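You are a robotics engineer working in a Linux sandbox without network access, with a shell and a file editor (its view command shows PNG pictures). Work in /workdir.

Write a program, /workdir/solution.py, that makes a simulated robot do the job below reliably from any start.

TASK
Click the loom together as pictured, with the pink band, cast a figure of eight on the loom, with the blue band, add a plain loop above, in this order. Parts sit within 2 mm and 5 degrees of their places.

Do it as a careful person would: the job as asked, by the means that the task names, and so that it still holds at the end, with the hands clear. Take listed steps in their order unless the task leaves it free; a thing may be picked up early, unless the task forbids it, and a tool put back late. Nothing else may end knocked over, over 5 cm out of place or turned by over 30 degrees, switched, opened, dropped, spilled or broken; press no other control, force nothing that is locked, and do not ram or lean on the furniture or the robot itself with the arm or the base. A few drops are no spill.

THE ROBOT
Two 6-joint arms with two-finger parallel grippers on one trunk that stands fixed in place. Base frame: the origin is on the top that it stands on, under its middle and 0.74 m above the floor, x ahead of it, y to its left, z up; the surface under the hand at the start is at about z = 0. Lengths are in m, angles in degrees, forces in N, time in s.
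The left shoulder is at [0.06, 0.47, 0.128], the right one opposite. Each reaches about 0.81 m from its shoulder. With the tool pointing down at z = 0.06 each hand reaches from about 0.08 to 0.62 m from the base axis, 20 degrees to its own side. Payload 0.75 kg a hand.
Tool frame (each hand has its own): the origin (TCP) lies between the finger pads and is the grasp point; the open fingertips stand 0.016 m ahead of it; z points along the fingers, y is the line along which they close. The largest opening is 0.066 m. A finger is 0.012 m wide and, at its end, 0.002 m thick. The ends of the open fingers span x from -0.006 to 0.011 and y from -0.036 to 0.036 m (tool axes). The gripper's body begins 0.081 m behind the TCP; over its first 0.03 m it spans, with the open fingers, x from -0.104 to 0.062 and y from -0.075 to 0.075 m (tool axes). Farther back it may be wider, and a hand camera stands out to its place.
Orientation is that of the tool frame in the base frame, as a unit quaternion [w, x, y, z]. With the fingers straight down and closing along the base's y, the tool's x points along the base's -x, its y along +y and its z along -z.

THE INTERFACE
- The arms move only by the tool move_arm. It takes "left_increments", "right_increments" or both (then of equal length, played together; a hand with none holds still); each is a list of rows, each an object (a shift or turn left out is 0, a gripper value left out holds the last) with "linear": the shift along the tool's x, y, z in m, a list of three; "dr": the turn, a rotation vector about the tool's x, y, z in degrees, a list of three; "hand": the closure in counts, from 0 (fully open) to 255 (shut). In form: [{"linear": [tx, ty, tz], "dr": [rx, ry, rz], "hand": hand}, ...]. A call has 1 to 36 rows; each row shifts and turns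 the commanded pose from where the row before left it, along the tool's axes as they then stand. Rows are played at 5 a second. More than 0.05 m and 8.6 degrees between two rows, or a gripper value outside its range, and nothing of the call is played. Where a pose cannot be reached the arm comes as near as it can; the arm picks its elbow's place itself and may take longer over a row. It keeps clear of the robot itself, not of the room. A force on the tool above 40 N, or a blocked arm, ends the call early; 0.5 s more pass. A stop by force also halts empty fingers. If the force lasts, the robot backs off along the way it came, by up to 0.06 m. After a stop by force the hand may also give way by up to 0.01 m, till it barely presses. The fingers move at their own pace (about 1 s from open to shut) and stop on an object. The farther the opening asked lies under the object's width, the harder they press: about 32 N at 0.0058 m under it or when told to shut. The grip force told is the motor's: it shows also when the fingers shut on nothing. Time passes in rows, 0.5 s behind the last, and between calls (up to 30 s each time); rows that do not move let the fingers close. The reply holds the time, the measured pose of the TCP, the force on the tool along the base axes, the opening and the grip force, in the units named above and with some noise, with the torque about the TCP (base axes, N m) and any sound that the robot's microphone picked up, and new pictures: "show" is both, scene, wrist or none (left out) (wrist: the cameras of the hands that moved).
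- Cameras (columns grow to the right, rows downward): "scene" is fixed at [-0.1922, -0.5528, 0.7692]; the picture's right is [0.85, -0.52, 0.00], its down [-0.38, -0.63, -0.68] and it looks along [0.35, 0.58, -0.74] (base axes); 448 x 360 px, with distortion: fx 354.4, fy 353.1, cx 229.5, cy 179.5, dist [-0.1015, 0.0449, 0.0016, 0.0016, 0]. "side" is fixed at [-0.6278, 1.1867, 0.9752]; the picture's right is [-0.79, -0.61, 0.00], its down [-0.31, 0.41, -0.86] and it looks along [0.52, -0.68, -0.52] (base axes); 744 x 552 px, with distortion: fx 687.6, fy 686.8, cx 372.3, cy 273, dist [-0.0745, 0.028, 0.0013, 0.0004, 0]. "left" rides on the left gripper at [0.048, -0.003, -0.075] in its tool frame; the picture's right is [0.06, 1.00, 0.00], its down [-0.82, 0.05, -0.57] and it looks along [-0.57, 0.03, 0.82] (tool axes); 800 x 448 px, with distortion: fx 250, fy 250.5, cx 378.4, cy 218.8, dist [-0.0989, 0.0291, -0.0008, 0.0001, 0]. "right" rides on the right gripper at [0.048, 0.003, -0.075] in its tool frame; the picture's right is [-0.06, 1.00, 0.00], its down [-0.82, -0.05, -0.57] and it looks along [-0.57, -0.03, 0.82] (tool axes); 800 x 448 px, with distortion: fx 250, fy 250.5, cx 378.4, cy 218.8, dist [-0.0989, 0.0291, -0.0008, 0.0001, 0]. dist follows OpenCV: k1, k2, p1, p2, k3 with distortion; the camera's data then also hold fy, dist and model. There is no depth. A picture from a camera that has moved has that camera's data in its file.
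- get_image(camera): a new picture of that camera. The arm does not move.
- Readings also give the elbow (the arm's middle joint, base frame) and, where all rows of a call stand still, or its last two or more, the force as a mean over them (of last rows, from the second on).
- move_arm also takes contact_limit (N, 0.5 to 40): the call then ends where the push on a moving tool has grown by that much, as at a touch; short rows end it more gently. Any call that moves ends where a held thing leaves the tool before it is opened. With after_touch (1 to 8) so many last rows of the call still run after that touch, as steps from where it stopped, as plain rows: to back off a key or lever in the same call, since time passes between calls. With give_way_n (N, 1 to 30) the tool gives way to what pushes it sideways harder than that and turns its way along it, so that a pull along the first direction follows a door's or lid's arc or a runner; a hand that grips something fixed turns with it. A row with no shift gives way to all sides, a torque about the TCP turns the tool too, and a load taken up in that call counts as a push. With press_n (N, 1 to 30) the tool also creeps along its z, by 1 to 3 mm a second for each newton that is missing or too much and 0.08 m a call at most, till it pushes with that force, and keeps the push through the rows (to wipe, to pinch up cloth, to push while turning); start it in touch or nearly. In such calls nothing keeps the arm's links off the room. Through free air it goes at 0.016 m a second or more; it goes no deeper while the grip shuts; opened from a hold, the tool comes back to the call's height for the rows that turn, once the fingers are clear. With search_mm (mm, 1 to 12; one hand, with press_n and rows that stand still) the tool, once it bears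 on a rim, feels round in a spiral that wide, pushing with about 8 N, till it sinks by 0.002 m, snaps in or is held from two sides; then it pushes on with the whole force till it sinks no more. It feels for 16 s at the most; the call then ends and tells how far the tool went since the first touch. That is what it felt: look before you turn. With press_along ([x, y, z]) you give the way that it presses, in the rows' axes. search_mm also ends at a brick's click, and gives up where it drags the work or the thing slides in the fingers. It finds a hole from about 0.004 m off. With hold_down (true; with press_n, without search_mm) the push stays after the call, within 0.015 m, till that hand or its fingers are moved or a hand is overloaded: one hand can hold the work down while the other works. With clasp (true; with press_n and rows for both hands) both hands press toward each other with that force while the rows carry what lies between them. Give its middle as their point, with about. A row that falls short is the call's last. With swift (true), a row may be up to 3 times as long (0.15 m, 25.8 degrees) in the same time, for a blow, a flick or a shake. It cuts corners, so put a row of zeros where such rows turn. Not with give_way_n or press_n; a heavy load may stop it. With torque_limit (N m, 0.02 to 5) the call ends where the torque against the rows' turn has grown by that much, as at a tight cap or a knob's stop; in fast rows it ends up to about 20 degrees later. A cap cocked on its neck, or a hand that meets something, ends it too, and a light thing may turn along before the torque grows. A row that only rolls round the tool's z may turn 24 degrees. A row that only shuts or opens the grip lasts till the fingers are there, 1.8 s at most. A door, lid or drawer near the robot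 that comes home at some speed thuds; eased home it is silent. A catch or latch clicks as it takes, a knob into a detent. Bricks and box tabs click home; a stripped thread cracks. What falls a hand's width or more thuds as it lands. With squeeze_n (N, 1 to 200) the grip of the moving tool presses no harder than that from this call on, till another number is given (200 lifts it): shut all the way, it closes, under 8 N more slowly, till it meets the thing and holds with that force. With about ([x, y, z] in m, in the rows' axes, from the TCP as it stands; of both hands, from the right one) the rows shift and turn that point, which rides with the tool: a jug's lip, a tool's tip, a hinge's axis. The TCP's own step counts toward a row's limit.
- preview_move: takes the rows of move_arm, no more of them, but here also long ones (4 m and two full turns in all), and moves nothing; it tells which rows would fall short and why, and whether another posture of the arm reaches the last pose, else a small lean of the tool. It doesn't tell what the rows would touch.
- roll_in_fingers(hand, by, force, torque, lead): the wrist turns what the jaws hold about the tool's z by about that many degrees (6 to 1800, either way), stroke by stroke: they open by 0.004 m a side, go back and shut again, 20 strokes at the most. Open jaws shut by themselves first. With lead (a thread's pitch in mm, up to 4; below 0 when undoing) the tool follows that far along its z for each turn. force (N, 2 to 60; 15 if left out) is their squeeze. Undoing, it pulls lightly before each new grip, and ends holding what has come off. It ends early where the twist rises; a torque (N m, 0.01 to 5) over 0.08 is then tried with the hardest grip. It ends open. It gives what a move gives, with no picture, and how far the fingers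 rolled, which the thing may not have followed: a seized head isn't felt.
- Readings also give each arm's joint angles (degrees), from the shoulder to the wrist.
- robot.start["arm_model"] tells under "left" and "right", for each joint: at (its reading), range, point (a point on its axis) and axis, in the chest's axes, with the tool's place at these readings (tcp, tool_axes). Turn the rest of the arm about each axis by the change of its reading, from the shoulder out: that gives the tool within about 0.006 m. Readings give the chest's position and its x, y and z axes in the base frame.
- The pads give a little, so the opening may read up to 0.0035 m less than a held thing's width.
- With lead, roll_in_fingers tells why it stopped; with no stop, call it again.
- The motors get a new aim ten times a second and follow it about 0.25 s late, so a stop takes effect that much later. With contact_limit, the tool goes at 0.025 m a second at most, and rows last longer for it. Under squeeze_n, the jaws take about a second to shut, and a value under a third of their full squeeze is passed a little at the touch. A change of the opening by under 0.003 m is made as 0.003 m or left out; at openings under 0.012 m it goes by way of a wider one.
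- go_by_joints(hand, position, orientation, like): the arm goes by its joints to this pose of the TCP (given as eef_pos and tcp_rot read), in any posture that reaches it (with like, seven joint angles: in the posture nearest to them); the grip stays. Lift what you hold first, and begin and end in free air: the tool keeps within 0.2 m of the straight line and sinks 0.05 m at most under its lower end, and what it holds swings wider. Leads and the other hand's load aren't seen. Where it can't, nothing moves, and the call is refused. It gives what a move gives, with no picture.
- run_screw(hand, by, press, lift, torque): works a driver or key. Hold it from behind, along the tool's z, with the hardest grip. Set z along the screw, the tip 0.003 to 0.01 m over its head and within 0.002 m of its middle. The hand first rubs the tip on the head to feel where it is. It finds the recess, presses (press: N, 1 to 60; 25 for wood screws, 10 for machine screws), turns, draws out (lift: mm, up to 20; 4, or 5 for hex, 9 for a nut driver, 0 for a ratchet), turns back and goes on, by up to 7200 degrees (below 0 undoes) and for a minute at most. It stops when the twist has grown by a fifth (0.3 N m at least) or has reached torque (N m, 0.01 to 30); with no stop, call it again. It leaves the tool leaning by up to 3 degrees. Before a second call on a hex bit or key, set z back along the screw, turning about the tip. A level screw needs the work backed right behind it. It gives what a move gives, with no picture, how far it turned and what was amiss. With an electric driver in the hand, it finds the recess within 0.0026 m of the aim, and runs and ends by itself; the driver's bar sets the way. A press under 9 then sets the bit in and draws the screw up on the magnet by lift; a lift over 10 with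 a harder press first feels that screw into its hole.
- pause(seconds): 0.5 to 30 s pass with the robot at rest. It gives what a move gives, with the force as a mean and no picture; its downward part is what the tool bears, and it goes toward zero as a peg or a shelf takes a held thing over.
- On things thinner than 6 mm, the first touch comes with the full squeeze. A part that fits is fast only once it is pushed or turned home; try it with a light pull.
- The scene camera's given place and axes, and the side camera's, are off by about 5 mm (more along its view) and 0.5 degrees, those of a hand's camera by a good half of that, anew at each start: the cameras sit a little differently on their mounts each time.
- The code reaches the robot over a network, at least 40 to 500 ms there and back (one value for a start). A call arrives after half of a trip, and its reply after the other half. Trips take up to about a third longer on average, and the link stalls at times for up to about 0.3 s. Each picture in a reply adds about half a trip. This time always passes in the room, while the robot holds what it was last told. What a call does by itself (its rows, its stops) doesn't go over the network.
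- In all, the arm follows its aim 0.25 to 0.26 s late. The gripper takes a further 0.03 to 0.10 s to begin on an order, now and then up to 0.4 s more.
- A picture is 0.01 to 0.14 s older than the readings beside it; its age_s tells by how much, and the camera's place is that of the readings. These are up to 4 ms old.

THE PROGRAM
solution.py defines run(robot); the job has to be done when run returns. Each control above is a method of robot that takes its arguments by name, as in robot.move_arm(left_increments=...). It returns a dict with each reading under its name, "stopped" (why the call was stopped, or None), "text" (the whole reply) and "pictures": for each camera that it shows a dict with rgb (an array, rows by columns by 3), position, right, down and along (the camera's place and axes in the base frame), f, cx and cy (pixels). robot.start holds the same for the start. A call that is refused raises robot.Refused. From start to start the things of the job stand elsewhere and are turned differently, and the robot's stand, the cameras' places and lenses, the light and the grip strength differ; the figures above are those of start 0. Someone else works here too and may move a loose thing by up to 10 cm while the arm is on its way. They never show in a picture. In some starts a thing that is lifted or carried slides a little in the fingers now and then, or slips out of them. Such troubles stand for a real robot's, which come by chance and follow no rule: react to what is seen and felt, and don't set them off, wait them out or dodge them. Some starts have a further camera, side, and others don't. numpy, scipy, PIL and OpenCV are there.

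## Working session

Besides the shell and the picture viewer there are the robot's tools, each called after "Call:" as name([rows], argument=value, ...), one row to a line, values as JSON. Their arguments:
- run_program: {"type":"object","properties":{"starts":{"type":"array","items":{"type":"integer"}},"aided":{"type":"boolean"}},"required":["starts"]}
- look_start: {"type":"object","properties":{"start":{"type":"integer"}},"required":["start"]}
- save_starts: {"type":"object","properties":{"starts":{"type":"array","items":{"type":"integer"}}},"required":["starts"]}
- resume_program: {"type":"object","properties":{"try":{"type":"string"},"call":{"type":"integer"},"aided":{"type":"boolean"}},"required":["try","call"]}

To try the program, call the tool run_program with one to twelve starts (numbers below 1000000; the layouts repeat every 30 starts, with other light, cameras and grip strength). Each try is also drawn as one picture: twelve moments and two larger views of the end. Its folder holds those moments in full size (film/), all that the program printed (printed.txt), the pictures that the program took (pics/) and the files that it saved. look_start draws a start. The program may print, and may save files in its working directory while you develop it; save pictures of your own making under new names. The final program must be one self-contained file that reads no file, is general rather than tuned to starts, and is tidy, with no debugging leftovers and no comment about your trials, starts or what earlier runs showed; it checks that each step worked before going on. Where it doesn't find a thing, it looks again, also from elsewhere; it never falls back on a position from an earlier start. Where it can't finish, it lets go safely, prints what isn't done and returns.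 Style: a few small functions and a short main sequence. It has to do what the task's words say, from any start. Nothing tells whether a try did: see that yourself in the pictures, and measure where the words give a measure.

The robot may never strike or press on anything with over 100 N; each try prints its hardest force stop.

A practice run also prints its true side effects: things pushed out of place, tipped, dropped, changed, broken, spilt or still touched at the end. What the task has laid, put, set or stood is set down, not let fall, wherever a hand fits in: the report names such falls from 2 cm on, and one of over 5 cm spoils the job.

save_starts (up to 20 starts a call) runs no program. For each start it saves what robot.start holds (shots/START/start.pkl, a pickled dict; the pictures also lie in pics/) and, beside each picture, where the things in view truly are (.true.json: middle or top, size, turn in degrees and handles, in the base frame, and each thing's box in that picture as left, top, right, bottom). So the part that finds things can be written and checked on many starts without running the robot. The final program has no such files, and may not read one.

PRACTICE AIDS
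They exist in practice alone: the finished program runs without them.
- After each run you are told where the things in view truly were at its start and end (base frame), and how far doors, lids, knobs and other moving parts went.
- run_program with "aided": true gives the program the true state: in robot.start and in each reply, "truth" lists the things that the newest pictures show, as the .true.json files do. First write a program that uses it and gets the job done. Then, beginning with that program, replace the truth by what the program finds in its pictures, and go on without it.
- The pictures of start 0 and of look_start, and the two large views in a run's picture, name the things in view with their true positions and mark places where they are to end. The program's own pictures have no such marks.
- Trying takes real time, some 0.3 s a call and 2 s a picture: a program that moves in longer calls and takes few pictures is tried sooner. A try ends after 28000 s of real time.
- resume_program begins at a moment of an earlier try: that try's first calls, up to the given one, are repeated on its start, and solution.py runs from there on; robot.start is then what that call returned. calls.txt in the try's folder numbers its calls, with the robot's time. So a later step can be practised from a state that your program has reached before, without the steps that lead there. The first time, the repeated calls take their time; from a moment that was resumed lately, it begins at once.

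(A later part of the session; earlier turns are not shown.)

```bash
cd /workdir && cat src/10_geometry.py src/20_view.py
```

```text
"""Click a band loom together and cast two bands on it.

The arms first calibrate themselves on the loom board.  After that every part is
found with a hand camera, measured again in the fingers, and checked once it is set.
Poses are 4x4 matrices in the base frame; lengths are metres and angles degrees.
"""
from collections import namedtuple
from functools import cached_property
from itertools import islice

import cv2
import numpy as np
from numpy.linalg import inv, norm
from scipy import ndimage
from scipy.optimize import least_squares, minimize
from scipy.spatial.transform import Rotation

MM = 0.001
UNITS = np.array([MM] * 3 + [np.pi / 180] * 3)


class Trouble(Exception):
    """A step did not work."""


# ---------------------------------------------------------------- geometry

def shift(x=0.0, y=0.0, z=0.0):
    pose = np.eye(4)
    pose[:3, 3] = x, y, z
    return pose


def turn(axis, degrees):
    i, j = {'x': (1, 2), 'y': (2, 0), 'z': (0, 1)}[axis]
    pose = np.eye(4)
    pose[i, i] = pose[j, j] = np.cos(np.radians(degrees))
    pose[j, i] = np.sin(np.radians(degrees))
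    pose[i, j] = -pose[j, i]
    return pose


def nudge(step):
    """The pose of a step of three shifts (mm) and a rotation vector (degrees)."""
    step = np.asarray(step, float) * UNITS
    pose = shift(*step[:3])
    pose[:3, :3] = cv2.Rodrigues(step[3:])[0]
    return pose


def step_between(a, b):
    """The step, in the axes of a, that leads from a to b."""
    pose = inv(a) @ b
    return np.r_[pose[:3, 3], Rotation.from_matrix(pose[:3, :3]).as_rotvec()] / UNITS


def carry(pose, points):
    return np.asarray(points, float) @ pose[:3, :3].T + pose[:3, 3]


def flat(x, y, yaw, z=0.0):
    return shift(x, y, z) @ turn('z', yaw)


def yaw_of(pose):
    return np.degrees(np.arctan2(pose[1, 0], pose[0, 0]))


def wrap(degrees):
    return (degrees + 180) % 360 - 180


DOWN = turn('y', 180)


# ---------------------------------------------------------------- pictures

# Silhouette edges of one finger near its tip: two ends and the outward side (tool axes, mm).
FINGER_EDGES = np.array([[[9.0, 1.5, 16.0], [14.34, 12.34, -10.0], [1, 1, 0]],
                         [[-1.44, -0.03, 16.0], [-16.0, 4.02, -24.0], [0, -1, 0]]]) * MM


class View:
    """A hand camera's picture and where it was taken from."""

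    def __init__(self, arm, picture):
        self.arm, self.joints, self.width = arm, arm.joints.copy(), arm.width
        self.rgb = picture['rgb'].astype(np.float32)
        self.matrix = np.array([[picture['f'], 0, picture['cx']],
                                [0, picture.get('fy', picture['f']), picture['cy']], [0, 0, 1]])
        self.dist = np.array(picture.get('dist', np.zeros(5)), float)
        self.pose = arm.pose @ arm.mount

    def project(self, points, pose=None):
        local = carry(inv(self.pose if pose is None else pose), points)
        depth = np.maximum(local[..., 2], 1e-3)
        x, y = np.clip(local[..., 0] / depth, -3, 3), np.clip(local[..., 1] / depth, -3, 3)
        k1, k2, p1, p2, k3 = self.dist
        r = x * x + y * y
        gain = 1 + r * (k1 + r * (k2 + r * k3))
        bent = np.stack([x * gain + 2 * p1 * x * y + p2 * (r + 2 * x * x),
                         y * gain + p1 * (r + 2 * y * y) + 2 * p2 * x * y], -1)
        return bent * self.matrix[[0, 1], [0, 1]] + self.matrix[:2, 2]

    def on_plane(self, pixels, height):
        """Where the rays through these pixels meet a level plane."""
        rays = cv2.undistortPointsIter(np.array(pixels, float).reshape(-1, 1, 2), self.matrix, self.dist,
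                                       None, None, (cv2.TERM_CRITERIA_COUNT, 30, 0)).reshape(-1, 2)
        rays = np.c_[rays, np.ones(len(rays))] @ self.pose[:3, :3].T
        return self.pose[:3, 3] + rays * (height - self.pose[2, 3]) / np.minimum(rays[:, 2:], -1e-3)

    def tints(self, rgb=None):
        """How much bluer and how much more magenta than the table each pixel is."""
        red, green, blue = np.moveaxis(np.log((self.rgb if rgb is None else rgb) + 4), -1, 0)
        return blue - red - self.arm.table_tint[0], (red + blue) / 2 - green - self.arm.table_tint[1]

    @cached_property
    def free(self):
        """The pixels that the hand's own fingers do not cover."""
        rows, columns = self.rgb.shape[:2]
        hidden = np.zeros((rows, columns), np.uint8)
        (tip, outer, _), (heel, inner, _) = FINGER_EDGES
        for side in (-1, 1):
            points = (np.array([inner, heel, tip * [0.8, 0, 1.05], outer]) + [0, self.width / 2, 0]) * [1, side, 1]
            a, b, c, d = self.project(points, self.arm.mount)
            border = columns * (side > 0)
            outline = [a + (a - b) * 3, a, b, c, d, [border, d[1] - 15], [border, 2 * rows]]
            cv2.fillPoly(hidden, [np.int32(outline)], 1)
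        return np.float32(1 - cv2.dilate(hidden, np.ones((7, 7), np.uint8)))


def sample(image, pixels):
    pixels = np.float32(pixels)
    return cv2.remap(image, pixels[..., 0], pixels[..., 1], cv2.INTER_LINEAR)


def find_edges(view, pose, points, tangents, outward, reach, judge):
    """Search across projected model edges for the step that judge(colours) describes.

    judge gives a level that is high inside, and which samples may be inside and outside.
    """
    pixels = view.project(points, pose)
    along = view.project(points + 1e-4 * tangents, pose) - pixels
    normals = along[:, ::-1] * [1, -1] / (norm(along, axis=1, keepdims=True) + 1e-12)
    normals *= np.sign(((view.project(points + 1e-4 * outward, pose) - pixels) * normals).sum(1))[:, None]
    steps = np.arange(-reach - 3, reach + 3.1, 0.5)
    level, inside, outside = judge(sample(view.rgb, pixels[:, None] + steps[:, None] * normals[:, None]))
    drop = (level[:, 4:-8] - level[:, 8:-4]) * (inside[:, :-12] & outside[:, 12:])
    best, rows = drop.argmax(1), np.arange(len(points))
    ramp = level[rows[:, None], best[:, None] + np.arange(13)]
    share = np.clip((ramp - ramp[:, -1:]) / (ramp[:, :1] - ramp[:, -1:] + 1e-9), 0, 1)
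    found = pixels + normals * (steps[best] + 0.5 * (share.sum(1) - 0.5))[:, None]
    good = (drop[rows, best] > 0.08) & (found > 6).all(1) & (found < np.array(view.rgb.shape[1::-1]) - 6).all(1)
    return points[good], found[good], normals[good]


def fit_camera(view, start, hinge, doubt, reaches, outline, judge):
    """The camera pose that lays outline(pose) on the picture's edges, its information and the edges' count.

    The fit steps from start about the frame hinge, by about as much as doubt allows.
    """
    def posed(step):
        return hinge @ nudge(step) @ inv(hinge) @ start

    step, information, count = np.zeros(6), np.zeros((6, 6)), 0
    prior = np.diag(1 / np.asarray(doubt, float) ** 2)
    for reach in reaches:
        points, found, normals = find_edges(view, posed(step), *outline(posed(step)), reach, judge)
        if len(points) < 10:
            return start, np.zeros((6, 6)), 0
        for _ in range(3):
            miss = [((view.project(points, posed(step + change)) - found) * normals).sum(1)
                    for change in np.r_[np.zeros((1, 6)), np.eye(6) * 0.01]]
            slope = (np.array(miss[1:]) - miss[0]) / 0.01
            weight = 1 / ((reach / 4) ** 2 + miss[0] ** 2)
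            information = slope * weight @ slope.T
            step = step - np.linalg.solve(information + prior, slope * weight @ miss[0] + prior @ step)
        count = int((abs(miss[0]) < 1).sum())
    view.last = points, found, miss[0]  #DBG
    return posed(step), information, count


def fit_fingers(view, start):
    """The camera's pose in the tool frame, from the outline of the fingers."""
    points, tangents, outward = [], [], []
    for a, b, out in FINGER_EDGES:
        for mirror in ([1, 1, 1], [1, -1, 1]):
            for t in np.linspace(0.08, 1, 20):
                points.append((a + t * (b - a) + [0, view.width / 2, 0]) * mirror)
                tangents.append((b - a) / norm(b - a) * mirror)
                outward.append(out / MM * mirror)

    def judge(colours):
        light = colours.mean(-1)
        return -light / 200, light < 85, light > 95

    model = np.array(points), np.array(tangents), np.array(outward)
    return fit_camera(view, start, start, [3, 3, 5, 0.5, 0.5, 0.5], (30, 15, 8, 4, 2, 2), lambda _: model, judge)


BOARD_HALF = np.array([0.0421, 0.1402])
BOARD_TOP, BOARD_ROUNDING = 0.01, 0.0027


def fit_board(view, start, doubt, reaches):
    """The camera's pose in the board's frame, from the board's outline."""
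    def outline(pose):
        points, tangents, outward = [], [], []
        for axis, (across, along) in enumerate((np.eye(3)[:2], np.eye(3)[1::-1])):
            spots = np.arange(4 * MM - BOARD_HALF[1 - axis], BOARD_HALF[1 - axis] - 3 * MM, 2 * MM)
            spots = spots[abs(spots) > 15 * MM * axis]
            for side in (-1, 1):
                slant = np.arctan2(BOARD_HALF[axis] - side * pose[axis, 3], pose[2, 3] - BOARD_TOP)
                inset, drop = BOARD_ROUNDING * (1 - np.array([np.cos(slant), np.sin(slant)]))
                inset, height = (inset, BOARD_TOP - drop) if slant > 0 else (0.7 * MM, 0.5 * MM)
                edge = side * across * (BOARD_HALF[axis] - inset) + [0, 0, height]
                points += list(edge + spots[:, None] * along)
                tangents += [along] * len(spots)
                outward += [side * across] * len(spots)
        return np.array(points), np.array(tangents), np.array(outward)

    def judge(colours):
        blue, magenta = view.tints(colours)
        light = colours.mean(-1)
        plain = abs(magenta) < 0.2
        return blue, (blue > 0.28) & plain & (light > 30), (blue < 0.14) & plain & (light > 50)

    return fit_camera(view, start, start, doubt, reaches, outline, judge)
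```

```bash
cd /workdir && cat src/25_parts.py src/30_arm.py
```

```text
# ---------------------------------------------------------------- the parts as they look

def mirrored(corners):
    """Corners (mm) and their mirror images in x and y."""
    return np.concatenate([np.array(corners, float) * [x, y, 1] for x in (-1, 1) for y in (-1, 1)]) * MM


def circle(x, radius, z, count=12):
    angles = np.linspace(0, 2 * np.pi, count, endpoint=False)
    return np.c_[x + radius * np.cos(angles), radius * np.sin(angles), np.full(count, z)] * MM


# A cross piece as convex solids: tabs, floor, box, side walls and studs.
STUD = 16.2
CROSS_SOLIDS = ([mirrored([(x, y, z) for x, y in corners for z in (0, top)])
                 for corners, top in (([(21.35, 2.7), (18.6, 4.5)], 0.7), ([(14.2, 4.5), (10.6, 7)], 0.7), ([(8.3, 7)], 8.85))]
                + [mirrored([(10.6, 0.7, 0), (10.6, 0.7, 8.85)]) + [0, y * MM, 0] for y in (-6.3, 6.3)]
                + [np.r_[circle(x, 2.9, 0.7), circle(x, 2.9, 4.9), circle(x, 1.55, 7.4)] for x in (-STUD, STUD)])


def silhouette(view, pose, solids):
    """Points on the visible outline of a union of convex solids, with tangents and outward sides."""
    outlines = [solid[cv2.convexHull(np.float32(view.project(solid, pose)), returnPoints=False)[:, 0]]
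                for solid in solids]
    hulls = [np.float32(view.project(corners, pose)) for corners in outlines]
    rows = []
    for corners, own in zip(outlines, hulls):
        for a, b in zip(corners, np.roll(corners, -1, 0)):
            count = int(norm(b - a) / (0.7 * MM)) + 1
            points = a + (np.arange(count)[:, None] + 0.5) / count * (b - a)
            rows += [(point, (b - a) / norm(b - a), (point - corners.mean(0)) / MM)
                     for point, pixel in zip(points, view.project(points, pose))
                     if all(cv2.pointPolygonTest(hull, pixel, True) < 0.05 for hull in hulls if hull is not own)]
    rows = np.array(rows)
    return rows[sample(view.free, view.project(rows[:, 0], pose)[None])[0] > 0.99].transpose(1, 0, 2)


def purple(colours):
    """How purple colours are: about 0.4 to 1 on a cross piece and 0 beside it."""
    red, green, blue = np.moveaxis(colours, -1, 0)
    return (np.minimum(red, blue) - green) / (colours.max(-1) + 10)


def fit_cross(view, guess, doubt, reaches=(16, 8, 4, 2, 2)):
    """A cross piece's pose from its outline, or None."""
    def judge(colours):
        red, green, blue = np.moveaxis(colours, -1, 0)
        return ((red + blue) / 2 - green) / 60, purple(colours) > 0.2, purple(colours) < 0.12

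    camera, _, count = fit_camera(view, inv(guess) @ view.pose, np.eye(4), doubt, reaches,
                                  lambda pose: silhouette(view, pose, CROSS_SOLIDS), judge)
    view.count = count  #DBG
    return view.pose @ inv(camera) if count > 40 else None


def spot_crosses(view):
    """Rough poses of the cross pieces that a picture shows whole."""
    mask = np.uint8(purple(cv2.blur(view.rgb, (3, 3))) > 0.22)
    labels, count = ndimage.label(ndimage.binary_fill_holes(cv2.morphologyEx(mask, cv2.MORPH_CLOSE, np.ones((3, 3)))))
    inside = ndimage.binary_erosion(view.free, iterations=2)
    poses = []
    for label in range(1, count + 1):
        rows, columns = np.nonzero(labels == label)
        if 40 < len(rows) < 12000 and inside[rows, columns].all():
            spots = view.on_plane(np.c_[columns, rows], 4 * MM)[:, :2]
            spread, axes = np.linalg.eigh(np.cov(spots.T))
            if 8 * MM < np.sqrt(spread[1]) < 15 * MM and 2.5 * MM < np.sqrt(spread[0]) < 8 * MM:
                poses.append(flat(*spots.mean(0), np.degrees(np.arctan2(axes[1, 1], axes[0, 1]))))
    return poses


# A peg bar as upright cylinders (mm): place along it, radius, bottom and top.
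PEGS, PEG_TOP = np.arange(-50, 51, 20), 23.0
BAR_CYLINDERS = np.array([(x, 4.4, 1.5 * (abs(x) == 30), 8.5) for x in range(-50, 51, 10)]
                         + [(x, *size) for x in PEGS for size in ((2.6, 8.5, 21), (3.3, 21, PEG_TOP))])
ON_ITS_SIDE = shift(0, 11.5 * MM, 4.5 * MM) @ turn('x', 92)


def bar_edges(eye):
    """Points and tangents of the edges that a clear bar shows to an eye in its frame."""
    rows = []
    for x, radius, bottom, top in BAR_CYLINDERS:
        for z in (bottom, top)[int(bottom == 8.5):]:
            rows += [(point, np.cross([0, 0, 1], point - [x * MM, 0, 0])) for point in circle(x, radius, z, 16)]
        across = np.cross([0, 0, 1], eye - [x * MM, 0, 0])
        rows += [(np.array([x, 0, z]) * MM + side * radius * MM * across / norm(across), [0, 0, MM])
                 for side in (-1, 1) for z in np.arange(bottom + 1, top - 0.5, 1.0)]
    return np.transpose(rows, (1, 0, 2))


def fit_bar(view, guess, doubt):
    """The pose near a guess at which a bar's edges lie best on the picture's, and how much they stand out."""
    light = np.log(view.rgb.mean(-1) + 8)
    points, tangents = bar_edges(inv(guess)[:3] @ view.pose[:, 3])
    pixels = view.project(carry(guess, points))
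    seen = sample(cv2.erode(view.free, np.ones((5, 5))), pixels[None])[0] > 0.99
    if seen.sum() < 150:
        return guess, 0.0
    points, pixels = points[seen], pixels[seen]
    along = view.project(carry(guess, points + 0.05 * tangents[seen])) - pixels
    normals = along[:, ::-1] * [1, -1] / norm(along, axis=1, keepdims=True)
    smooth = cv2.GaussianBlur(light, (0, 0), 0.6)
    slopes = np.dstack(np.gradient(smooth)[::-1])

    def contrast(step):
        found = sample(slopes, view.project(carry(guess @ nudge(step), points))[None])[0]
        return np.sqrt(np.minimum(abs((found * normals).sum(1)), 0.08) / 0.08).mean()

    def cost(x):
        return 0.004 * x @ x - contrast(x * doubt)

    doubt = np.asarray(doubt, float)
    starts = np.random.default_rng(0).normal(size=(150, 6)) * (doubt > 0.2)
    best = min((minimize(cost, x, method='Nelder-Mead', options={'initial_simplex': x + 0.3 * np.eye(7, 6, -1), 'fatol': 1e-4, 'xatol': 0.02})
                for x in sorted([np.zeros(6), *starts], key=cost)[:3]), key=lambda fit: fit.fun)
    step = best.x * doubt
    beside = np.mean([contrast(step + aside) for aside in ([5, 0, 0, 0, 0, 0], [-5, 0, 0, 0, 0, 0])])
    return guess @ nudge(step), contrast(step) - beside


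def sparkle(view):
    """Fine detail, which gives a clear bar away on the plain table."""
    grey = cv2.GaussianBlur(view.rgb.mean(-1), (0, 0), 0.7)
    plain = np.float32(cv2.medianBlur(np.uint8(grey), 7))
    detail = abs(grey - plain)
    return cv2.GaussianBlur(np.clip(20 * (detail - 2 * np.median(detail) - 0.5) / (plain + 20), 0, 1), (0, 0), 1)


def spot_combs(detail, known, step):
    """Cells, yaws and scores of comb shapes in a map of fine detail; known marks the cells that count."""
    ticks = np.arange(-0.066, 0.0661, step) / MM
    best, yaws = np.zeros(detail.shape), np.zeros(detail.shape)
    for yaw in range(0, 360, 4):
        along, across, _ = np.moveaxis(carry(turn('z', -yaw), np.dstack([*np.meshgrid(ticks, ticks, indexing='ij'), 0 * ticks[None].repeat(len(ticks), 0)])), -1, 0)
        barrels = (abs(along) < 54.5) & (abs(across - 7) < 4.5)
        pegs = (abs(along) < 54.5) & (abs(along % 20 - 10) < 3.3) & (abs(across + 5) < 7)
        around = (abs(along) < 63) & (abs(across) < 18) & ~ndimage.binary_dilation(barrels | pegs)
        barrels, pegs, around = (cv2.filter2D(np.float32(detail * known), -1, np.float32(mask / mask.sum()))
                                 for mask in (barrels, pegs, around))
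        score = np.sqrt(np.maximum(barrels - around, 0) * np.maximum(pegs - around, 0))
        yaws[score > best] = yaw
        best = np.maximum(best, score)
    peaks = np.argwhere((best == ndimage.maximum_filter(best, int(0.03 / step))) & (best > 0.02))
    return sorted(((best[i, j], (i, j), yaws[i, j]) for i, j in peaks), reverse=True)

# ---------------------------------------------------------------- arms

SHOULDER = np.array([0.06, 0.47, 0.128])
UPPER_ARM = np.array([0.05955, 0.0, 0.3])
FOREARM, HAND = 0.3, 0.2
JOINT_LOW = np.array([-170, -100, 16, -170, 8, -171])
JOINT_HIGH = np.array([170, 66, 174, 170, 121, 171])
SLACK = np.array([0.12, 0.95, 0.45, 0.12, 0.18, 0.2])
STIFFNESS = np.array([4, 6, 6, 1.5, 2.7, 1])
STILL = np.array([0.025, 0.03, 0.03, 0.05, 0.05, 0.1])
FULL_OPEN = 0.066
TIP = np.array([2.5, 0.0, 15.3]) * MM

# Outermost points of the hand behind the fingers (tool axes, mm).
HAND_HULL = np.array([[x, y, z] for x in (-25, 25) for y in (-75, 0, 75) for z in (-81, -111)]
                     + [[x, y, z] for x, z in ((-104, -100), (-80, -88), (-100, -135)) for y in (-23, 23)]
                     + [[x, y, z] for x, z in ((62, -75), (48, -66)) for y in (-10, 10)]
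                     + [[x, y, z] for x in (-35, 35) for y in (-35, 35) for z in (-150, -225)]) * MM
# The same with the fingers and whatever they may hold.
LOADED_HULL = np.r_[HAND_HULL, np.array([[x, y, 25] for x in (-55, 0, 55) for y in (-55, 0, 55)]) * MM]


class Arm:
    """One arm: its calibrated kinematics, and motion that makes up for its joints' friction."""

    def __init__(self, robot, side):
        self.robot, self.side, self.sign = robot, side, 1 if side == 'left' else -1
        self.shoulder = SHOULDER * [1, self.sign, 1]
        self.offsets = np.zeros(6)
        self.stand = self.tweak = np.eye(4)
        self.table_tint = np.zeros(2)
        self.read(robot.start)
        self.aim = self.joints.copy()
        picture = robot.start['pictures'][side]
        camera = shift(*picture['position'])
        camera[:3, :3] = Rotation.from_matrix(np.c_[picture['right'], picture['down'], picture['along']]).as_matrix()
        self.mount = inv(self.forward(self.joints)) @ camera

    def forward(self, q):
        s = self.sign
        return (shift(*self.shoulder) @ turn('z', -s * q[0]) @ turn('y', q[1]) @ shift(*UPPER_ARM)
                @ turn('y', q[2] - 90) @ shift(FOREARM) @ turn('x', -s * q[3]) @ turn('y', q[4])
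                @ shift(HAND) @ turn('x', -s * q[5]) @ turn('y', 90))

    def backward(self, pose):
        """Joint angles for a tool pose, elbow up; they are NaN out of reach."""
        x, y, z = pose[:3, 3] - HAND * pose[:3, 2] - self.shoulder
        out, upper = np.hypot(x, y), norm(UPPER_ARM)
        cosine = (upper ** 2 + out ** 2 + z ** 2 - FOREARM ** 2) / (2 * upper * np.hypot(out, z))
        if abs(cosine) > 1:
            return np.full(6, np.nan)
        rise = np.arctan2(z, out) + np.arccos(cosine)
        swing, lean, dip = np.degrees([np.arctan2(y, x), np.arctan2(UPPER_ARM[2], UPPER_ARM[0]) - rise,
                                       np.arctan2(upper * np.sin(rise) - z, out - upper * np.cos(rise))])
        wrist = (turn('z', swing) @ turn('y', dip)).T @ pose @ turn('y', -90)
        roll, bend, spin = np.degrees([np.arctan2(wrist[1, 0], -wrist[2, 0]), np.arccos(np.clip(wrist[0, 0], -1, 1)),
                                       np.arctan2(wrist[0, 1], wrist[0, 2])])
        return np.array([-self.sign * swing, lean, 90 + dip - lean, -self.sign * roll, bend, -self.sign * spin])

    def read(self, reply):
        self.reply = reply
        pose = shift(*reply[self.side + '_eef_pos'])
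        pose[:3, :3] = Rotation.from_quat(np.roll(reply[self.side + '_tcp_rot'], -1)).as_matrix()
        self.joints = self.backward(pose)
        self.width = reply[self.side + '_width']
        self.force = np.array(reply.get(self.side + '_mean force', reply[self.side + '_wrist_force']))

    @property
    def pose(self):
        """Where the tool truly is."""
        return self.pose_at(self.joints)

    def pose_at(self, joints):
        return self.tweak @ self.stand @ self.forward(joints + self.offsets)

    def solve(self, pose):
        """The joint readings at which the tool truly has this pose."""
        joints = self.backward(inv(self.tweak @ self.stand) @ pose) - self.offsets
        joints[5] = wrap(joints[5])
        return joints

    def reaches(self, pose, margin=0.0):
        joints = self.solve(pose)
        return bool(((joints > JOINT_LOW + margin) & (joints < JOINT_HIGH - margin)).all())

    def elbow(self, joints):
        """The corner of the upper arm, which swings out behind the shoulder when the hand comes near."""
        return carry(shift(*self.shoulder) @ turn('z', -self.sign * joints[0]) @ turn('y', joints[1]), UPPER_ARM * [0, 0, 1])

    def line_to(self, goal, stride=0.03, swing=7.0):
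        """Joint angles along a straight way to the goal that starts and ends gently."""
        start, last = self.pose, self.solve(goal)
        axis = np.cross(start[:3, 2], goal[:3, 2])
        lean = axis / (norm(axis) + 1e-12) * np.degrees(np.arctan2(norm(axis), start[:3, 2] @ goal[:3, 2]))
        lean = np.r_[0, 0, 0, lean @ start[:3, :3]]
        spin = yaw_of(inv(start @ nudge(lean)) @ goal)

        def way(shares):
            joints = np.array([self.solve(shift(*t * (goal - start)[:3, 3]) @ start @ nudge(t * lean)
                                          @ turn('z', t * spin)) for t in shares])
            joints[:, 5] = np.unwrap(np.r_[self.joints[5], joints[:, 5]], period=360)[1:]
            return joints

        if np.isnan(way(np.linspace(0, 1, 9))).any():
            raise Trouble('a place is out of reach')
        spin += self.sign * (way(np.linspace(0, 1, 9))[-1, 5] - last[5])
        count = int(np.ceil(max(norm((goal - start)[:3, 3]) / stride, np.hypot(norm(lean), spin) / swing)))
        joints = way(eased(count))
        if not ((joints > JOINT_LOW - 3) & (joints < JOINT_HIGH + 3)).all():
            raise Trouble('a way is out of reach')
        return joints

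    def play(self, rows, **options):
        """Send rows to the arm, in as many calls as they need."""
        for first in range(0, len(rows), 36):
            extra = options if first + 36 >= len(rows) else {}
            self.read(self.robot.move_arm(**{self.side + '_increments': rows[first:first + 36]}, **extra))
            if self.reply['stopped']:
                self.aim = self.joints.copy()
                raise Trouble('the %s arm was stopped' % self.side)
        return self.reply

    def rows_to(self, aim):
        """Rows that take the motors' aim to these joint angles."""
        step = step_between(self.forward(self.aim), self.forward(aim))
        self.aim = aim
        return rows_for(step, int(np.ceil(max(norm(step[:3]) / 48, norm(step[3:]) / 8.4, 1))))

    def may_go(self, stops):
        """Whether the robot lets the arm go through these joint angles, with their slack, past its own body."""
        stops = [self.aim, *stops] + [stops[-1] + SLACK * [0, lean, 1, 0, 0, 0] for lean in (-1, 1)]
        poses = [self.forward(a + share * (b - a)) for a, b in zip(stops, stops[1:]) for share in (0, 0.25, 0.5, 0.75)]
        rows = [rows_for(step_between(a, b), 1)[0] for a, b in zip(poses, poses[1:] + [self.forward(stops[-1])])]
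        return 'fall short' not in self.robot.preview_move(**{self.side + '_increments': rows})['text']

    def follow(self, way, opening=None, rest=0, touching=False):
        """Go through joint angles, each joint's aim leading by the slack that its friction leaves."""
        rows, reached, sense = [], self.joints.copy(), np.zeros(6)
        for joints in way:
            moving = abs(joints - reached) > STILL
            sense = np.where(moving, np.sign(joints - reached), sense)
            rows += self.rows_to(np.where(moving, joints, reached) + sense * SLACK)
            reached = np.where(moving, joints, reached)
        if opening is not None:
            rows[0]['hand'] = counts_for(opening)
        before = self.joints  #DBG
        self.play(rows + [{}] * rest)
        TRACE.append((self.side, before, self.aim, self.joints, sense, self.reply['stopped'], len(rows)))  #DBG
        if not touching:
            self.aim = self.joints + np.clip(self.aim - self.joints, -SLACK, SLACK)

    def move(self, goal, stride=0.03, **options):
        self.follow(self.line_to(goal, stride), **options)

    def slope(self):
        """How the tool steps (base axes; mm and degrees) for a degree of each joint."""
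        steps = [step_between(self.pose, self.pose_at(self.joints + 0.1 * joint)) / 0.1 for joint in np.eye(6)]
        return np.kron(np.eye(2), self.pose[:3, :3]) @ np.transpose(steps)

    def correction(self, goal, least):
        """The joint steps to a goal near by; shoulder and elbow rest if theirs is under least."""
        miss = np.kron(np.eye(2), self.pose[:3, :3]) @ step_between(self.pose, goal)
        slope = self.slope()
        for joint in (1, 2):
            slope[:, joint] *= abs(np.linalg.lstsq(slope, miss, rcond=1e-4)[0][joint]) > least[joint - 1]
        return np.linalg.lstsq(slope, miss, rcond=1e-4)[0]

    def settle(self, goal, across=0.6, upright=1.0, tries=8):
        """Correct until the tool is within so many mm of the goal, level and in height."""
        for _ in range(tries):
            miss = (self.pose - goal)[:3, 3] / MM
            TRACE.append(('settle', _, miss, step_between(goal, self.pose)[3:]))  #DBG
            if norm(miss[:2]) < across and abs(miss[2]) < upright and norm(step_between(goal, self.pose)[3:]) < 1.2:
                return True
            self.follow([self.joints + self.correction(goal, (0.3, 0.12))], rest=1)
        return False

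    def swung_to(self, height):
        """The joint angles with which the shoulder alone brings the tool to this height."""
        joints = self.joints.copy()
        for _ in range(2):
            joints[1] += (height - self.pose_at(joints)[2, 3]) / MM / self.slope()[2, 1]
        return joints

    def line_up(self, goal, across=0.3, tries=10):
        """Correct, just over the goal, until a swing of the shoulder alone would end on it."""
        for _ in range(tries):
            landing = self.swung_to(goal[2, 3])
            miss = step_between(goal, self.pose_at(landing))
            TRACE.append(('line', _, miss, (self.pose - goal)[2, 3] / MM))  #DBG
            if norm(miss[:3]) < across and abs(miss[5]) < 0.3 and norm(miss[3:]) < 1.2:
                break
            steps = self.correction(self.pose @ inv(self.pose_at(landing)) @ goal, (0, 0.2))
            steps[1] *= (self.pose - goal)[2, 3] / MM - steps[1] * self.slope()[2, 1] < 2.5
            self.follow([self.joints + steps], rest=1)

    def lower(self, height):
        """Come down by the shoulder alone, which keeps the tool on its line, to a height or a light touch."""
        for _ in range(4):
            self.follow([self.swung_to(height)], rest=2, touching=True)
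            if self.pose[2, 3] < height + 0.7 * MM or self.force[2] > 5:
                break

    def push(self, force):
        """Bring the force on the tool toward one that is straight up and this strong; tells whether something snapped."""
        torques = np.degrees(self.slope()[:3].T * MM) @ ([0, 0, force] - self.force)
        text = self.play(self.rows_to(self.aim - torques / STIFFNESS) + [{}] * 3)['text']
        return 'snap' in text or 'click' in text

    def relax(self):
        self.play(self.rows_to(self.joints.copy()) + [{}])

    def grip(self, opening, squeeze=200):
        self.play([{'hand': counts_for(opening)}] + [{}] * 2, squeeze_n=squeeze)

    def look(self, rest=1):
        """A picture from this hand's camera, once the arm has come to rest."""
        view = View(self, self.play([{}] * rest, show='wrist')['pictures'][self.side])
        note_view(view)  #DBG
        return view


def rows_for(step, count):
    return [{'linear': ((nudge(step * k / count)[:3, :3].T @ step[:3]) * MM / count).tolist(),
             'dr': (step[3:] / count).tolist()} for k in range(count)]


def finger_points(opening):
    """Points on the outside of both fingers, from their ends up."""
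    return np.array([[x, side * (opening / MM / 2 + inner + 0.4 * up * inner), TIP[2] / MM - up]
                     for up in (0, 5, 10, 17, 25, 35, 50) for x in (-1.5 - 0.36 * up, 2.5, 6.5 + 0.21 * up)
                     for side in (-1, 1) for inner in (0, 1)]) * MM


def eased(count):
    """Shares of a way of so many full steps that starts and ends gently."""
    speeds = np.r_[0.5, np.ones(count), 0.5] if count > 1 else np.ones(1)
    return np.cumsum(speeds) / speeds.sum()


def way_through(stops):
    """Joint angles in small steps through these stops."""
    lengths = np.r_[0, np.cumsum((abs(np.diff(stops, axis=0)) / [4, 4, 5, 7, 7, 7]).max(1) + 1e-6)]
    shares = eased(int(np.ceil(lengths[-1]))) * lengths[-1]
    return np.transpose([np.interp(shares, lengths, angles) for angles in np.transpose(stops)])


def counts_for(opening):
    return int(np.clip(round(255 * (1 - opening / FULL_OPEN)), 0, 255))
```

```bash
cd /workdir && cat src/40_scene.py
```

```text
# ---------------------------------------------------------------- the table

MAP_STEP = 0.002
MAP_X, MAP_Y = np.arange(-0.24, 0.6, MAP_STEP), np.arange(-0.7, 0.7, MAP_STEP)
MAP = np.stack(np.meshgrid(MAP_X, MAP_Y, [0.0], indexing='ij'), -1)[:, :, 0]
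# The robot's own feet, shoulders and mast, as upright cylinders: x, y to both sides, radius, height.
FIXTURES = [(0.06, 0.47, 0.105, 0.04), (-0.08, 0.47, 0.09, 0.09), (0.06, 0.47, 0.06, 0.2),
            (0.0, 0.0, 0.057, 0.085), (-0.025, 0.0, 0.03, 1.0), (-0.065, 0.0, 0.03, 1.0), (-0.105, 0.0, 0.03, 1.0)]
STAND = 0.11
# The board and the band stand, as boxes: how far ahead of the board's middle, half sizes, height.
FITTINGS = [(0, (0.043, 0.141), 0.011), (0, (0.012, 0.163), 0.006), (0, (0.025, 0.101), 0.017),
            (STAND, (0.014, 0.052), 0.014), (STAND, (0.013, 0.073), 0.006), (STAND, (0.003, 0.036), 0.025)]
PARK, HUB = (0.27, 0.47, 0.24), (0.24, 0.25, 0.18)
SURVEY = [(0.3, 0.4, -15), (0.3, 0.14, -15), (0.24, 0.3, 0), (0.2, 0.14, 0), (0.08, 0.2, 0), (-0.03, 0.22, 10)]


def mapped(views, measure, height=0.0, cells=MAP):
    """For each cell of the table map, the mean of measure(view) over the views that show it, the nearest first."""
    total, weights = np.zeros(cells.shape[:2]), np.full(cells.shape[:2], 1e-9)
    for view in views:
        pixels = view.project(cells + [0, 0, height])
        weight = sample(view.free, pixels) / norm(cells - view.pose[:3, 3], axis=-1) ** 4
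        total += weight * sample(np.float32(measure(view)), pixels)
        weights += weight
    return total / weights


def shows_table(view):
    colours = cv2.blur(view.rgb, (3, 3))
    blue, magenta = view.tints(colours)
    return (abs(blue) < 0.075) & (abs(magenta) < 0.05) & (colours.mean(-1) > 60)


def shows_board(view):
    colours = cv2.blur(view.rgb, (3, 3))
    blue, magenta = view.tints(colours)
    return (blue > 0.3) & (abs(magenta) < 0.15) & (colours.mean(-1) > 55)


def on_map(values, points):
    return ndimage.map_coordinates(values, ((points[:, :2] - MAP[0, 0, :2]) / MAP_STEP).T, order=0, mode='nearest')


def raise_box(heights, pose, half, top):
    """Enter a box with these half sizes, round a pose, in a map of heights."""
    corners = carry(pose, [[x * half[0], y * half[1], 0] for x, y in ((-1, -1), (-1, 1), (1, 1), (1, -1))])
    cells = (corners[:, 1::-1] - MAP[0, 0, 1::-1]) / MAP_STEP
    box = cv2.fillConvexPoly(np.zeros(heights.shape, np.uint8), np.int32(cells.round()), 1) > 0
    heights[box] = np.maximum(heights[box], top)


class Scene:
    """What is known of the table: the board's pose, bare places and how high things stand."""

    def __init__(self, robot):
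        self.robot = robot
        self.arms = [Arm(robot, 'left'), Arm(robot, 'right')]
        self.board = None
        self.fixed = self.heights = np.zeros(MAP.shape[:2])
        self.table = np.zeros(MAP.shape[:2], bool)
        self.loose, self.seated = [], []
        self.sides = -0.63, 0.63

    def raised(self, arm, pose, height):
        """Joint angles for this pose lifted to a height, and drawn toward the shoulder as far as that needs."""
        inward = (arm.shoulder - pose[:3, 3]) * [1, 1, 0]
        inward *= np.sign(norm(inward) - 0.3) / norm(inward)
        poses = (shift(*inward * back + [0, 0, max(height - pose[2, 3], 0)]) @ pose for back in np.arange(0, 0.2, 0.01))
        return arm.solve(next((lifted for lifted in poses if arm.reaches(lifted)), pose))

    def travel(self, arm, goal, **options):
        """Take the hand through free air, by the lowest way that clears everything."""
        if not arm.reaches(goal, -1):
            raise Trouble('a place is out of reach')
        ends = arm.joints, arm.solve(goal)
        hub = arm.solve(shift(*np.array(HUB) * [1, arm.sign, 1]) @ DOWN)
        hub[5] = (ends[0][5] + ends[1][5]) / 2
        ways = [way_through(ends)] + [way_through([ends[0], self.raised(arm, arm.pose, height), *middle,
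                                                   self.raised(arm, goal, height), ends[1]])
                                      for middle in ([], [hub]) for height in (0.09, 0.13, 0.18)]

        def room(way):
            return np.array([self.clearance(arm, joints, LOADED_HULL) for joints in way])

        def cramp(way):
            return np.maximum(min(0.03, room(ends).min()) - room(way), 0).sum().round(2)

        arm.follow(min(ways, key=cramp), **options)

    def park(self, arm):
        arm.tweak = np.eye(4)
        self.travel(arm, shift(*np.array(PARK) * [1, arm.sign, 1]) @ DOWN)

    def make_way(self, arm):
        other = self.arms[arm.sign > 0]
        if norm(other.pose[:3, 3] - np.array(PARK) * [1, other.sign, 1]) > 0.03:
            self.park(other)

    def survey(self, arm):
        """Pictures of this arm's half of the table."""
        views = []
        for x, y, tilt in SURVEY:
            self.travel(arm, flat(x, y * arm.sign, 0, 0.21) @ turn('y', tilt) @ DOWN, opening=FULL_OPEN)
            views.append(arm.look())
        return views

    def map_heights(self, views):
        """Whatever large hides the table ahead is taken to rise like a leaning card."""
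        bare = mapped(views, shows_table) > 0.7
        hidden = ndimage.binary_opening(~bare & (MAP[..., 0] > self.board[0, 3] + 0.125), np.ones((24, 40)))
        beyond_foot = np.cumsum(np.maximum.accumulate(hidden), 0) * MAP_STEP
        self.fixed = ndimage.maximum_filter(np.minimum(2 * beyond_foot + 0.012 * (beyond_foot > 0), 0.27), (5, 13))
        self.table = ndimage.minimum_filter(ndimage.maximum_filter(bare, 21), 21)
        self.sides = MAP_Y[bare[(MAP_X > 0.15) & (MAP_X < 0.4)].mean(0) > 0.3][[0, -1]]
        for ahead, half, top in FITTINGS:
            raise_box(self.fixed, self.board @ shift(ahead), half, top)
        for x, y, radius, top in FIXTURES:
            self.fixed[np.hypot(MAP[..., 0] - x, abs(MAP[..., 1]) - y) < radius] = top
        self.map_parts()

    def map_parts(self, without=None):
        self.heights = self.fixed.copy()
        for part in self.loose + self.seated:
            if part is not without:
                raise_box(self.heights, *part.box(part.pose))

    def height_at(self, points):
        return on_map(self.heights, points)

    def clearance(self, arm, joints, hull=HAND_HULL):
        """By how much the hand clears everything on the table, and the elbow the table's sides."""
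        points, elbow = carry(arm.pose_at(joints), hull), arm.elbow(joints)[1]
        return min((points[:, 2] - self.height_at(points)).min(), elbow - self.sides[0] - 0.01, self.sides[1] - elbow - 0.01)

    def allows(self, arm, pose, room=0.012, margin=2.0):
        return arm.reaches(pose, margin) and self.clearance(arm, arm.solve(pose)) > room

    def permits(self, arm, poses):
        """Whether the robot's own guard lets the tool take these poses, one after the other."""
        near = poses[-1][:3, 3]
        if norm((near - arm.shoulder)[:2]) > 0.24 and norm(near[:2]) > 0.2:
            return True
        hub = arm.solve(shift(*np.array(HUB) * [1, arm.sign, 1]) @ DOWN)
        return arm.may_go([hub, self.raised(arm, poses[0], 0.13)] + [arm.solve(pose) for pose in poses])

    def find_board(self, views):
        """A first guess of the board's pose: the blue-grey patch of its size."""
        blue = mapped(views, shows_board, BOARD_TOP) > 0.4
        labels, count = ndimage.label(ndimage.binary_opening(ndimage.binary_closing(blue, iterations=4), iterations=6))
        guesses = []
        for label in range(1, count + 1):
            centre, size, angle = cv2.minAreaRect(np.float32(MAP[labels == label][:, :2] / MM))
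            miss = norm(np.sort(size) * MM - 2 * BOARD_HALF)
            guesses.append((miss, *np.array(centre) * MM, wrap(2 * (angle + 90 * (size[0] > size[1]))) / 2))
        if not guesses or min(guesses)[0] > 0.12:
            return None
        return flat(*min(guesses)[1:])

    def board_views(self, arm, count=8):
        """Pictures of the board from postures that differ as much as they can."""
        poses = [self.board @ flat(0, aside * arm.sign, yaw, height) @ turn('y', tilt) @ DOWN @ shift(-back)
                 for aside in (0.03, 0.1, 0.17, 0.24) for yaw in range(0, 360, 45)
                 for tilt, height, back in ((0, 0.07, 0.02), (0, 0.13, 0.03), (30, 0.09, 0.03), (-20, 0.09, 0.0))]
        poses = [pose for pose in poses if self.allows(arm, pose, 0.04, 6)]
        rim = carry(self.board, [[x * BOARD_HALF[0], y * BOARD_HALF[1], 0] for x in (-1, 1) for y in (-1, -0.5, 0, 0.5, 1)])
        view = arm.look()
        free = view.free
        poses = [pose for pose in poses if sample(free, view.project(rim, pose @ arm.mount)[None]).sum() > 6.5]
        joints = np.array([arm.solve(pose) for pose in poses]).reshape(-1, 6)
        if len(poses) < 4:
            raise Trouble('the board cannot be seen from enough sides')
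        chosen = [int(abs(joints[:, 5]).argmin())]
        while len(chosen) < min(count, len(poses)):
            apart = norm((joints[:, None] - joints[chosen]) * [2, 1, 1, 1, 1, 0.4], axis=-1)
            chosen.append(int(apart.min(1).argmax()))
        views = []
        for index in sorted(chosen, key=lambda i: joints[i, 5]):
            self.travel(arm, poses[index])
            views.append(arm.look())
        return views

    def calibrate(self, views):
        """Fit joint offsets, camera mounts and the board's pose to pictures of the board and of the fingers."""
        mounts, board = [arm.mount for arm in self.arms], self.board
        doubt = np.r_[np.tile([2.5] * 6 + [2, 3, 4, 0.3, 0.3, 0.3] + [4, 2, 0.7, 0.2, 0.25, 0.01], 2), 30, 30, 10]

        def adopt(x):
            for arm, mount, part in zip(self.arms, mounts, (x[:18], x[18:36])):
                arm.offsets, arm.mount = part[:6], mount @ nudge(part[6:12])
                arm.stand = shift(*arm.shoulder) @ nudge(part[12:]) @ shift(*-arm.shoulder)
            self.board = board @ nudge([x[36], x[37], 0, 0, 0, x[38]])

        def camera(view):
            return inv(self.board) @ view.arm.pose_at(view.joints) @ view.arm.mount

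        def weigh(information, noise):
            return np.linalg.cholesky(inv(inv(information + 1e-6 * np.eye(6)) + np.diag(np.square(noise)))).T

        def misses(x):
            adopt(x)
            return np.concatenate([x / doubt] + [weight @ step_between(seen, view.arm.mount if own else camera(view))
                                                 for view, own, seen, weight in sights])

        fingers = []
        for view in views:
            seen, information, count = fit_fingers(view, view.arm.mount)
            if count > 50:
                fingers.append((view, True, seen, weigh(information, [0.6] * 3 + [0.1] * 3)))
        x = np.zeros(39)
        for spread, reaches in ((15, (60, 35, 20, 10, 5, 3)), (5, (20, 10, 5, 3)), (2, (8, 4, 3))):
            sights = list(fingers)
            for view in views:
                seen, information, count = fit_board(view, camera(view), [spread] * 3 + [spread / 3] * 3, reaches)
                if count > 60:
                    sights.append((view, False, seen, weigh(information, [0.3] * 3 + [0.09] * 3)))
            fit = least_squares(misses, x, loss='soft_l1', max_nfev=12, diff_step=None, x_scale=doubt)
            x = fit.x
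            adopt(x)
            cost = fit.cost  #DBG
        for view in views:
            view.pose = self.board @ camera(view)
        note_calibration(self, sights, views); print('calib', len(fingers), len(sights) - len(fingers), round(cost))  #DBG

    def prepare(self):
        """Look the table over and calibrate both arms; gives the pictures."""
        views = []
        for arm in self.arms:
            self.park(arm)
        for arm in self.arms:
            own = self.survey(arm)
            arm.table_tint = np.median(np.concatenate(
                [np.reshape([tint[:150:4, 200:600:4] for tint in view.tints()], (2, -1)) for view in own], 1), 1)
            views += own
            self.park(arm)
        self.board = self.find_board(views)
        if self.board is None:
            raise Trouble('the loom board was not found')
        self.map_heights(views)
        for arm in self.arms:
            views += self.board_views(arm)
            self.park(arm)
        self.calibrate(views)
        self.map_heights(views)
        return views
```

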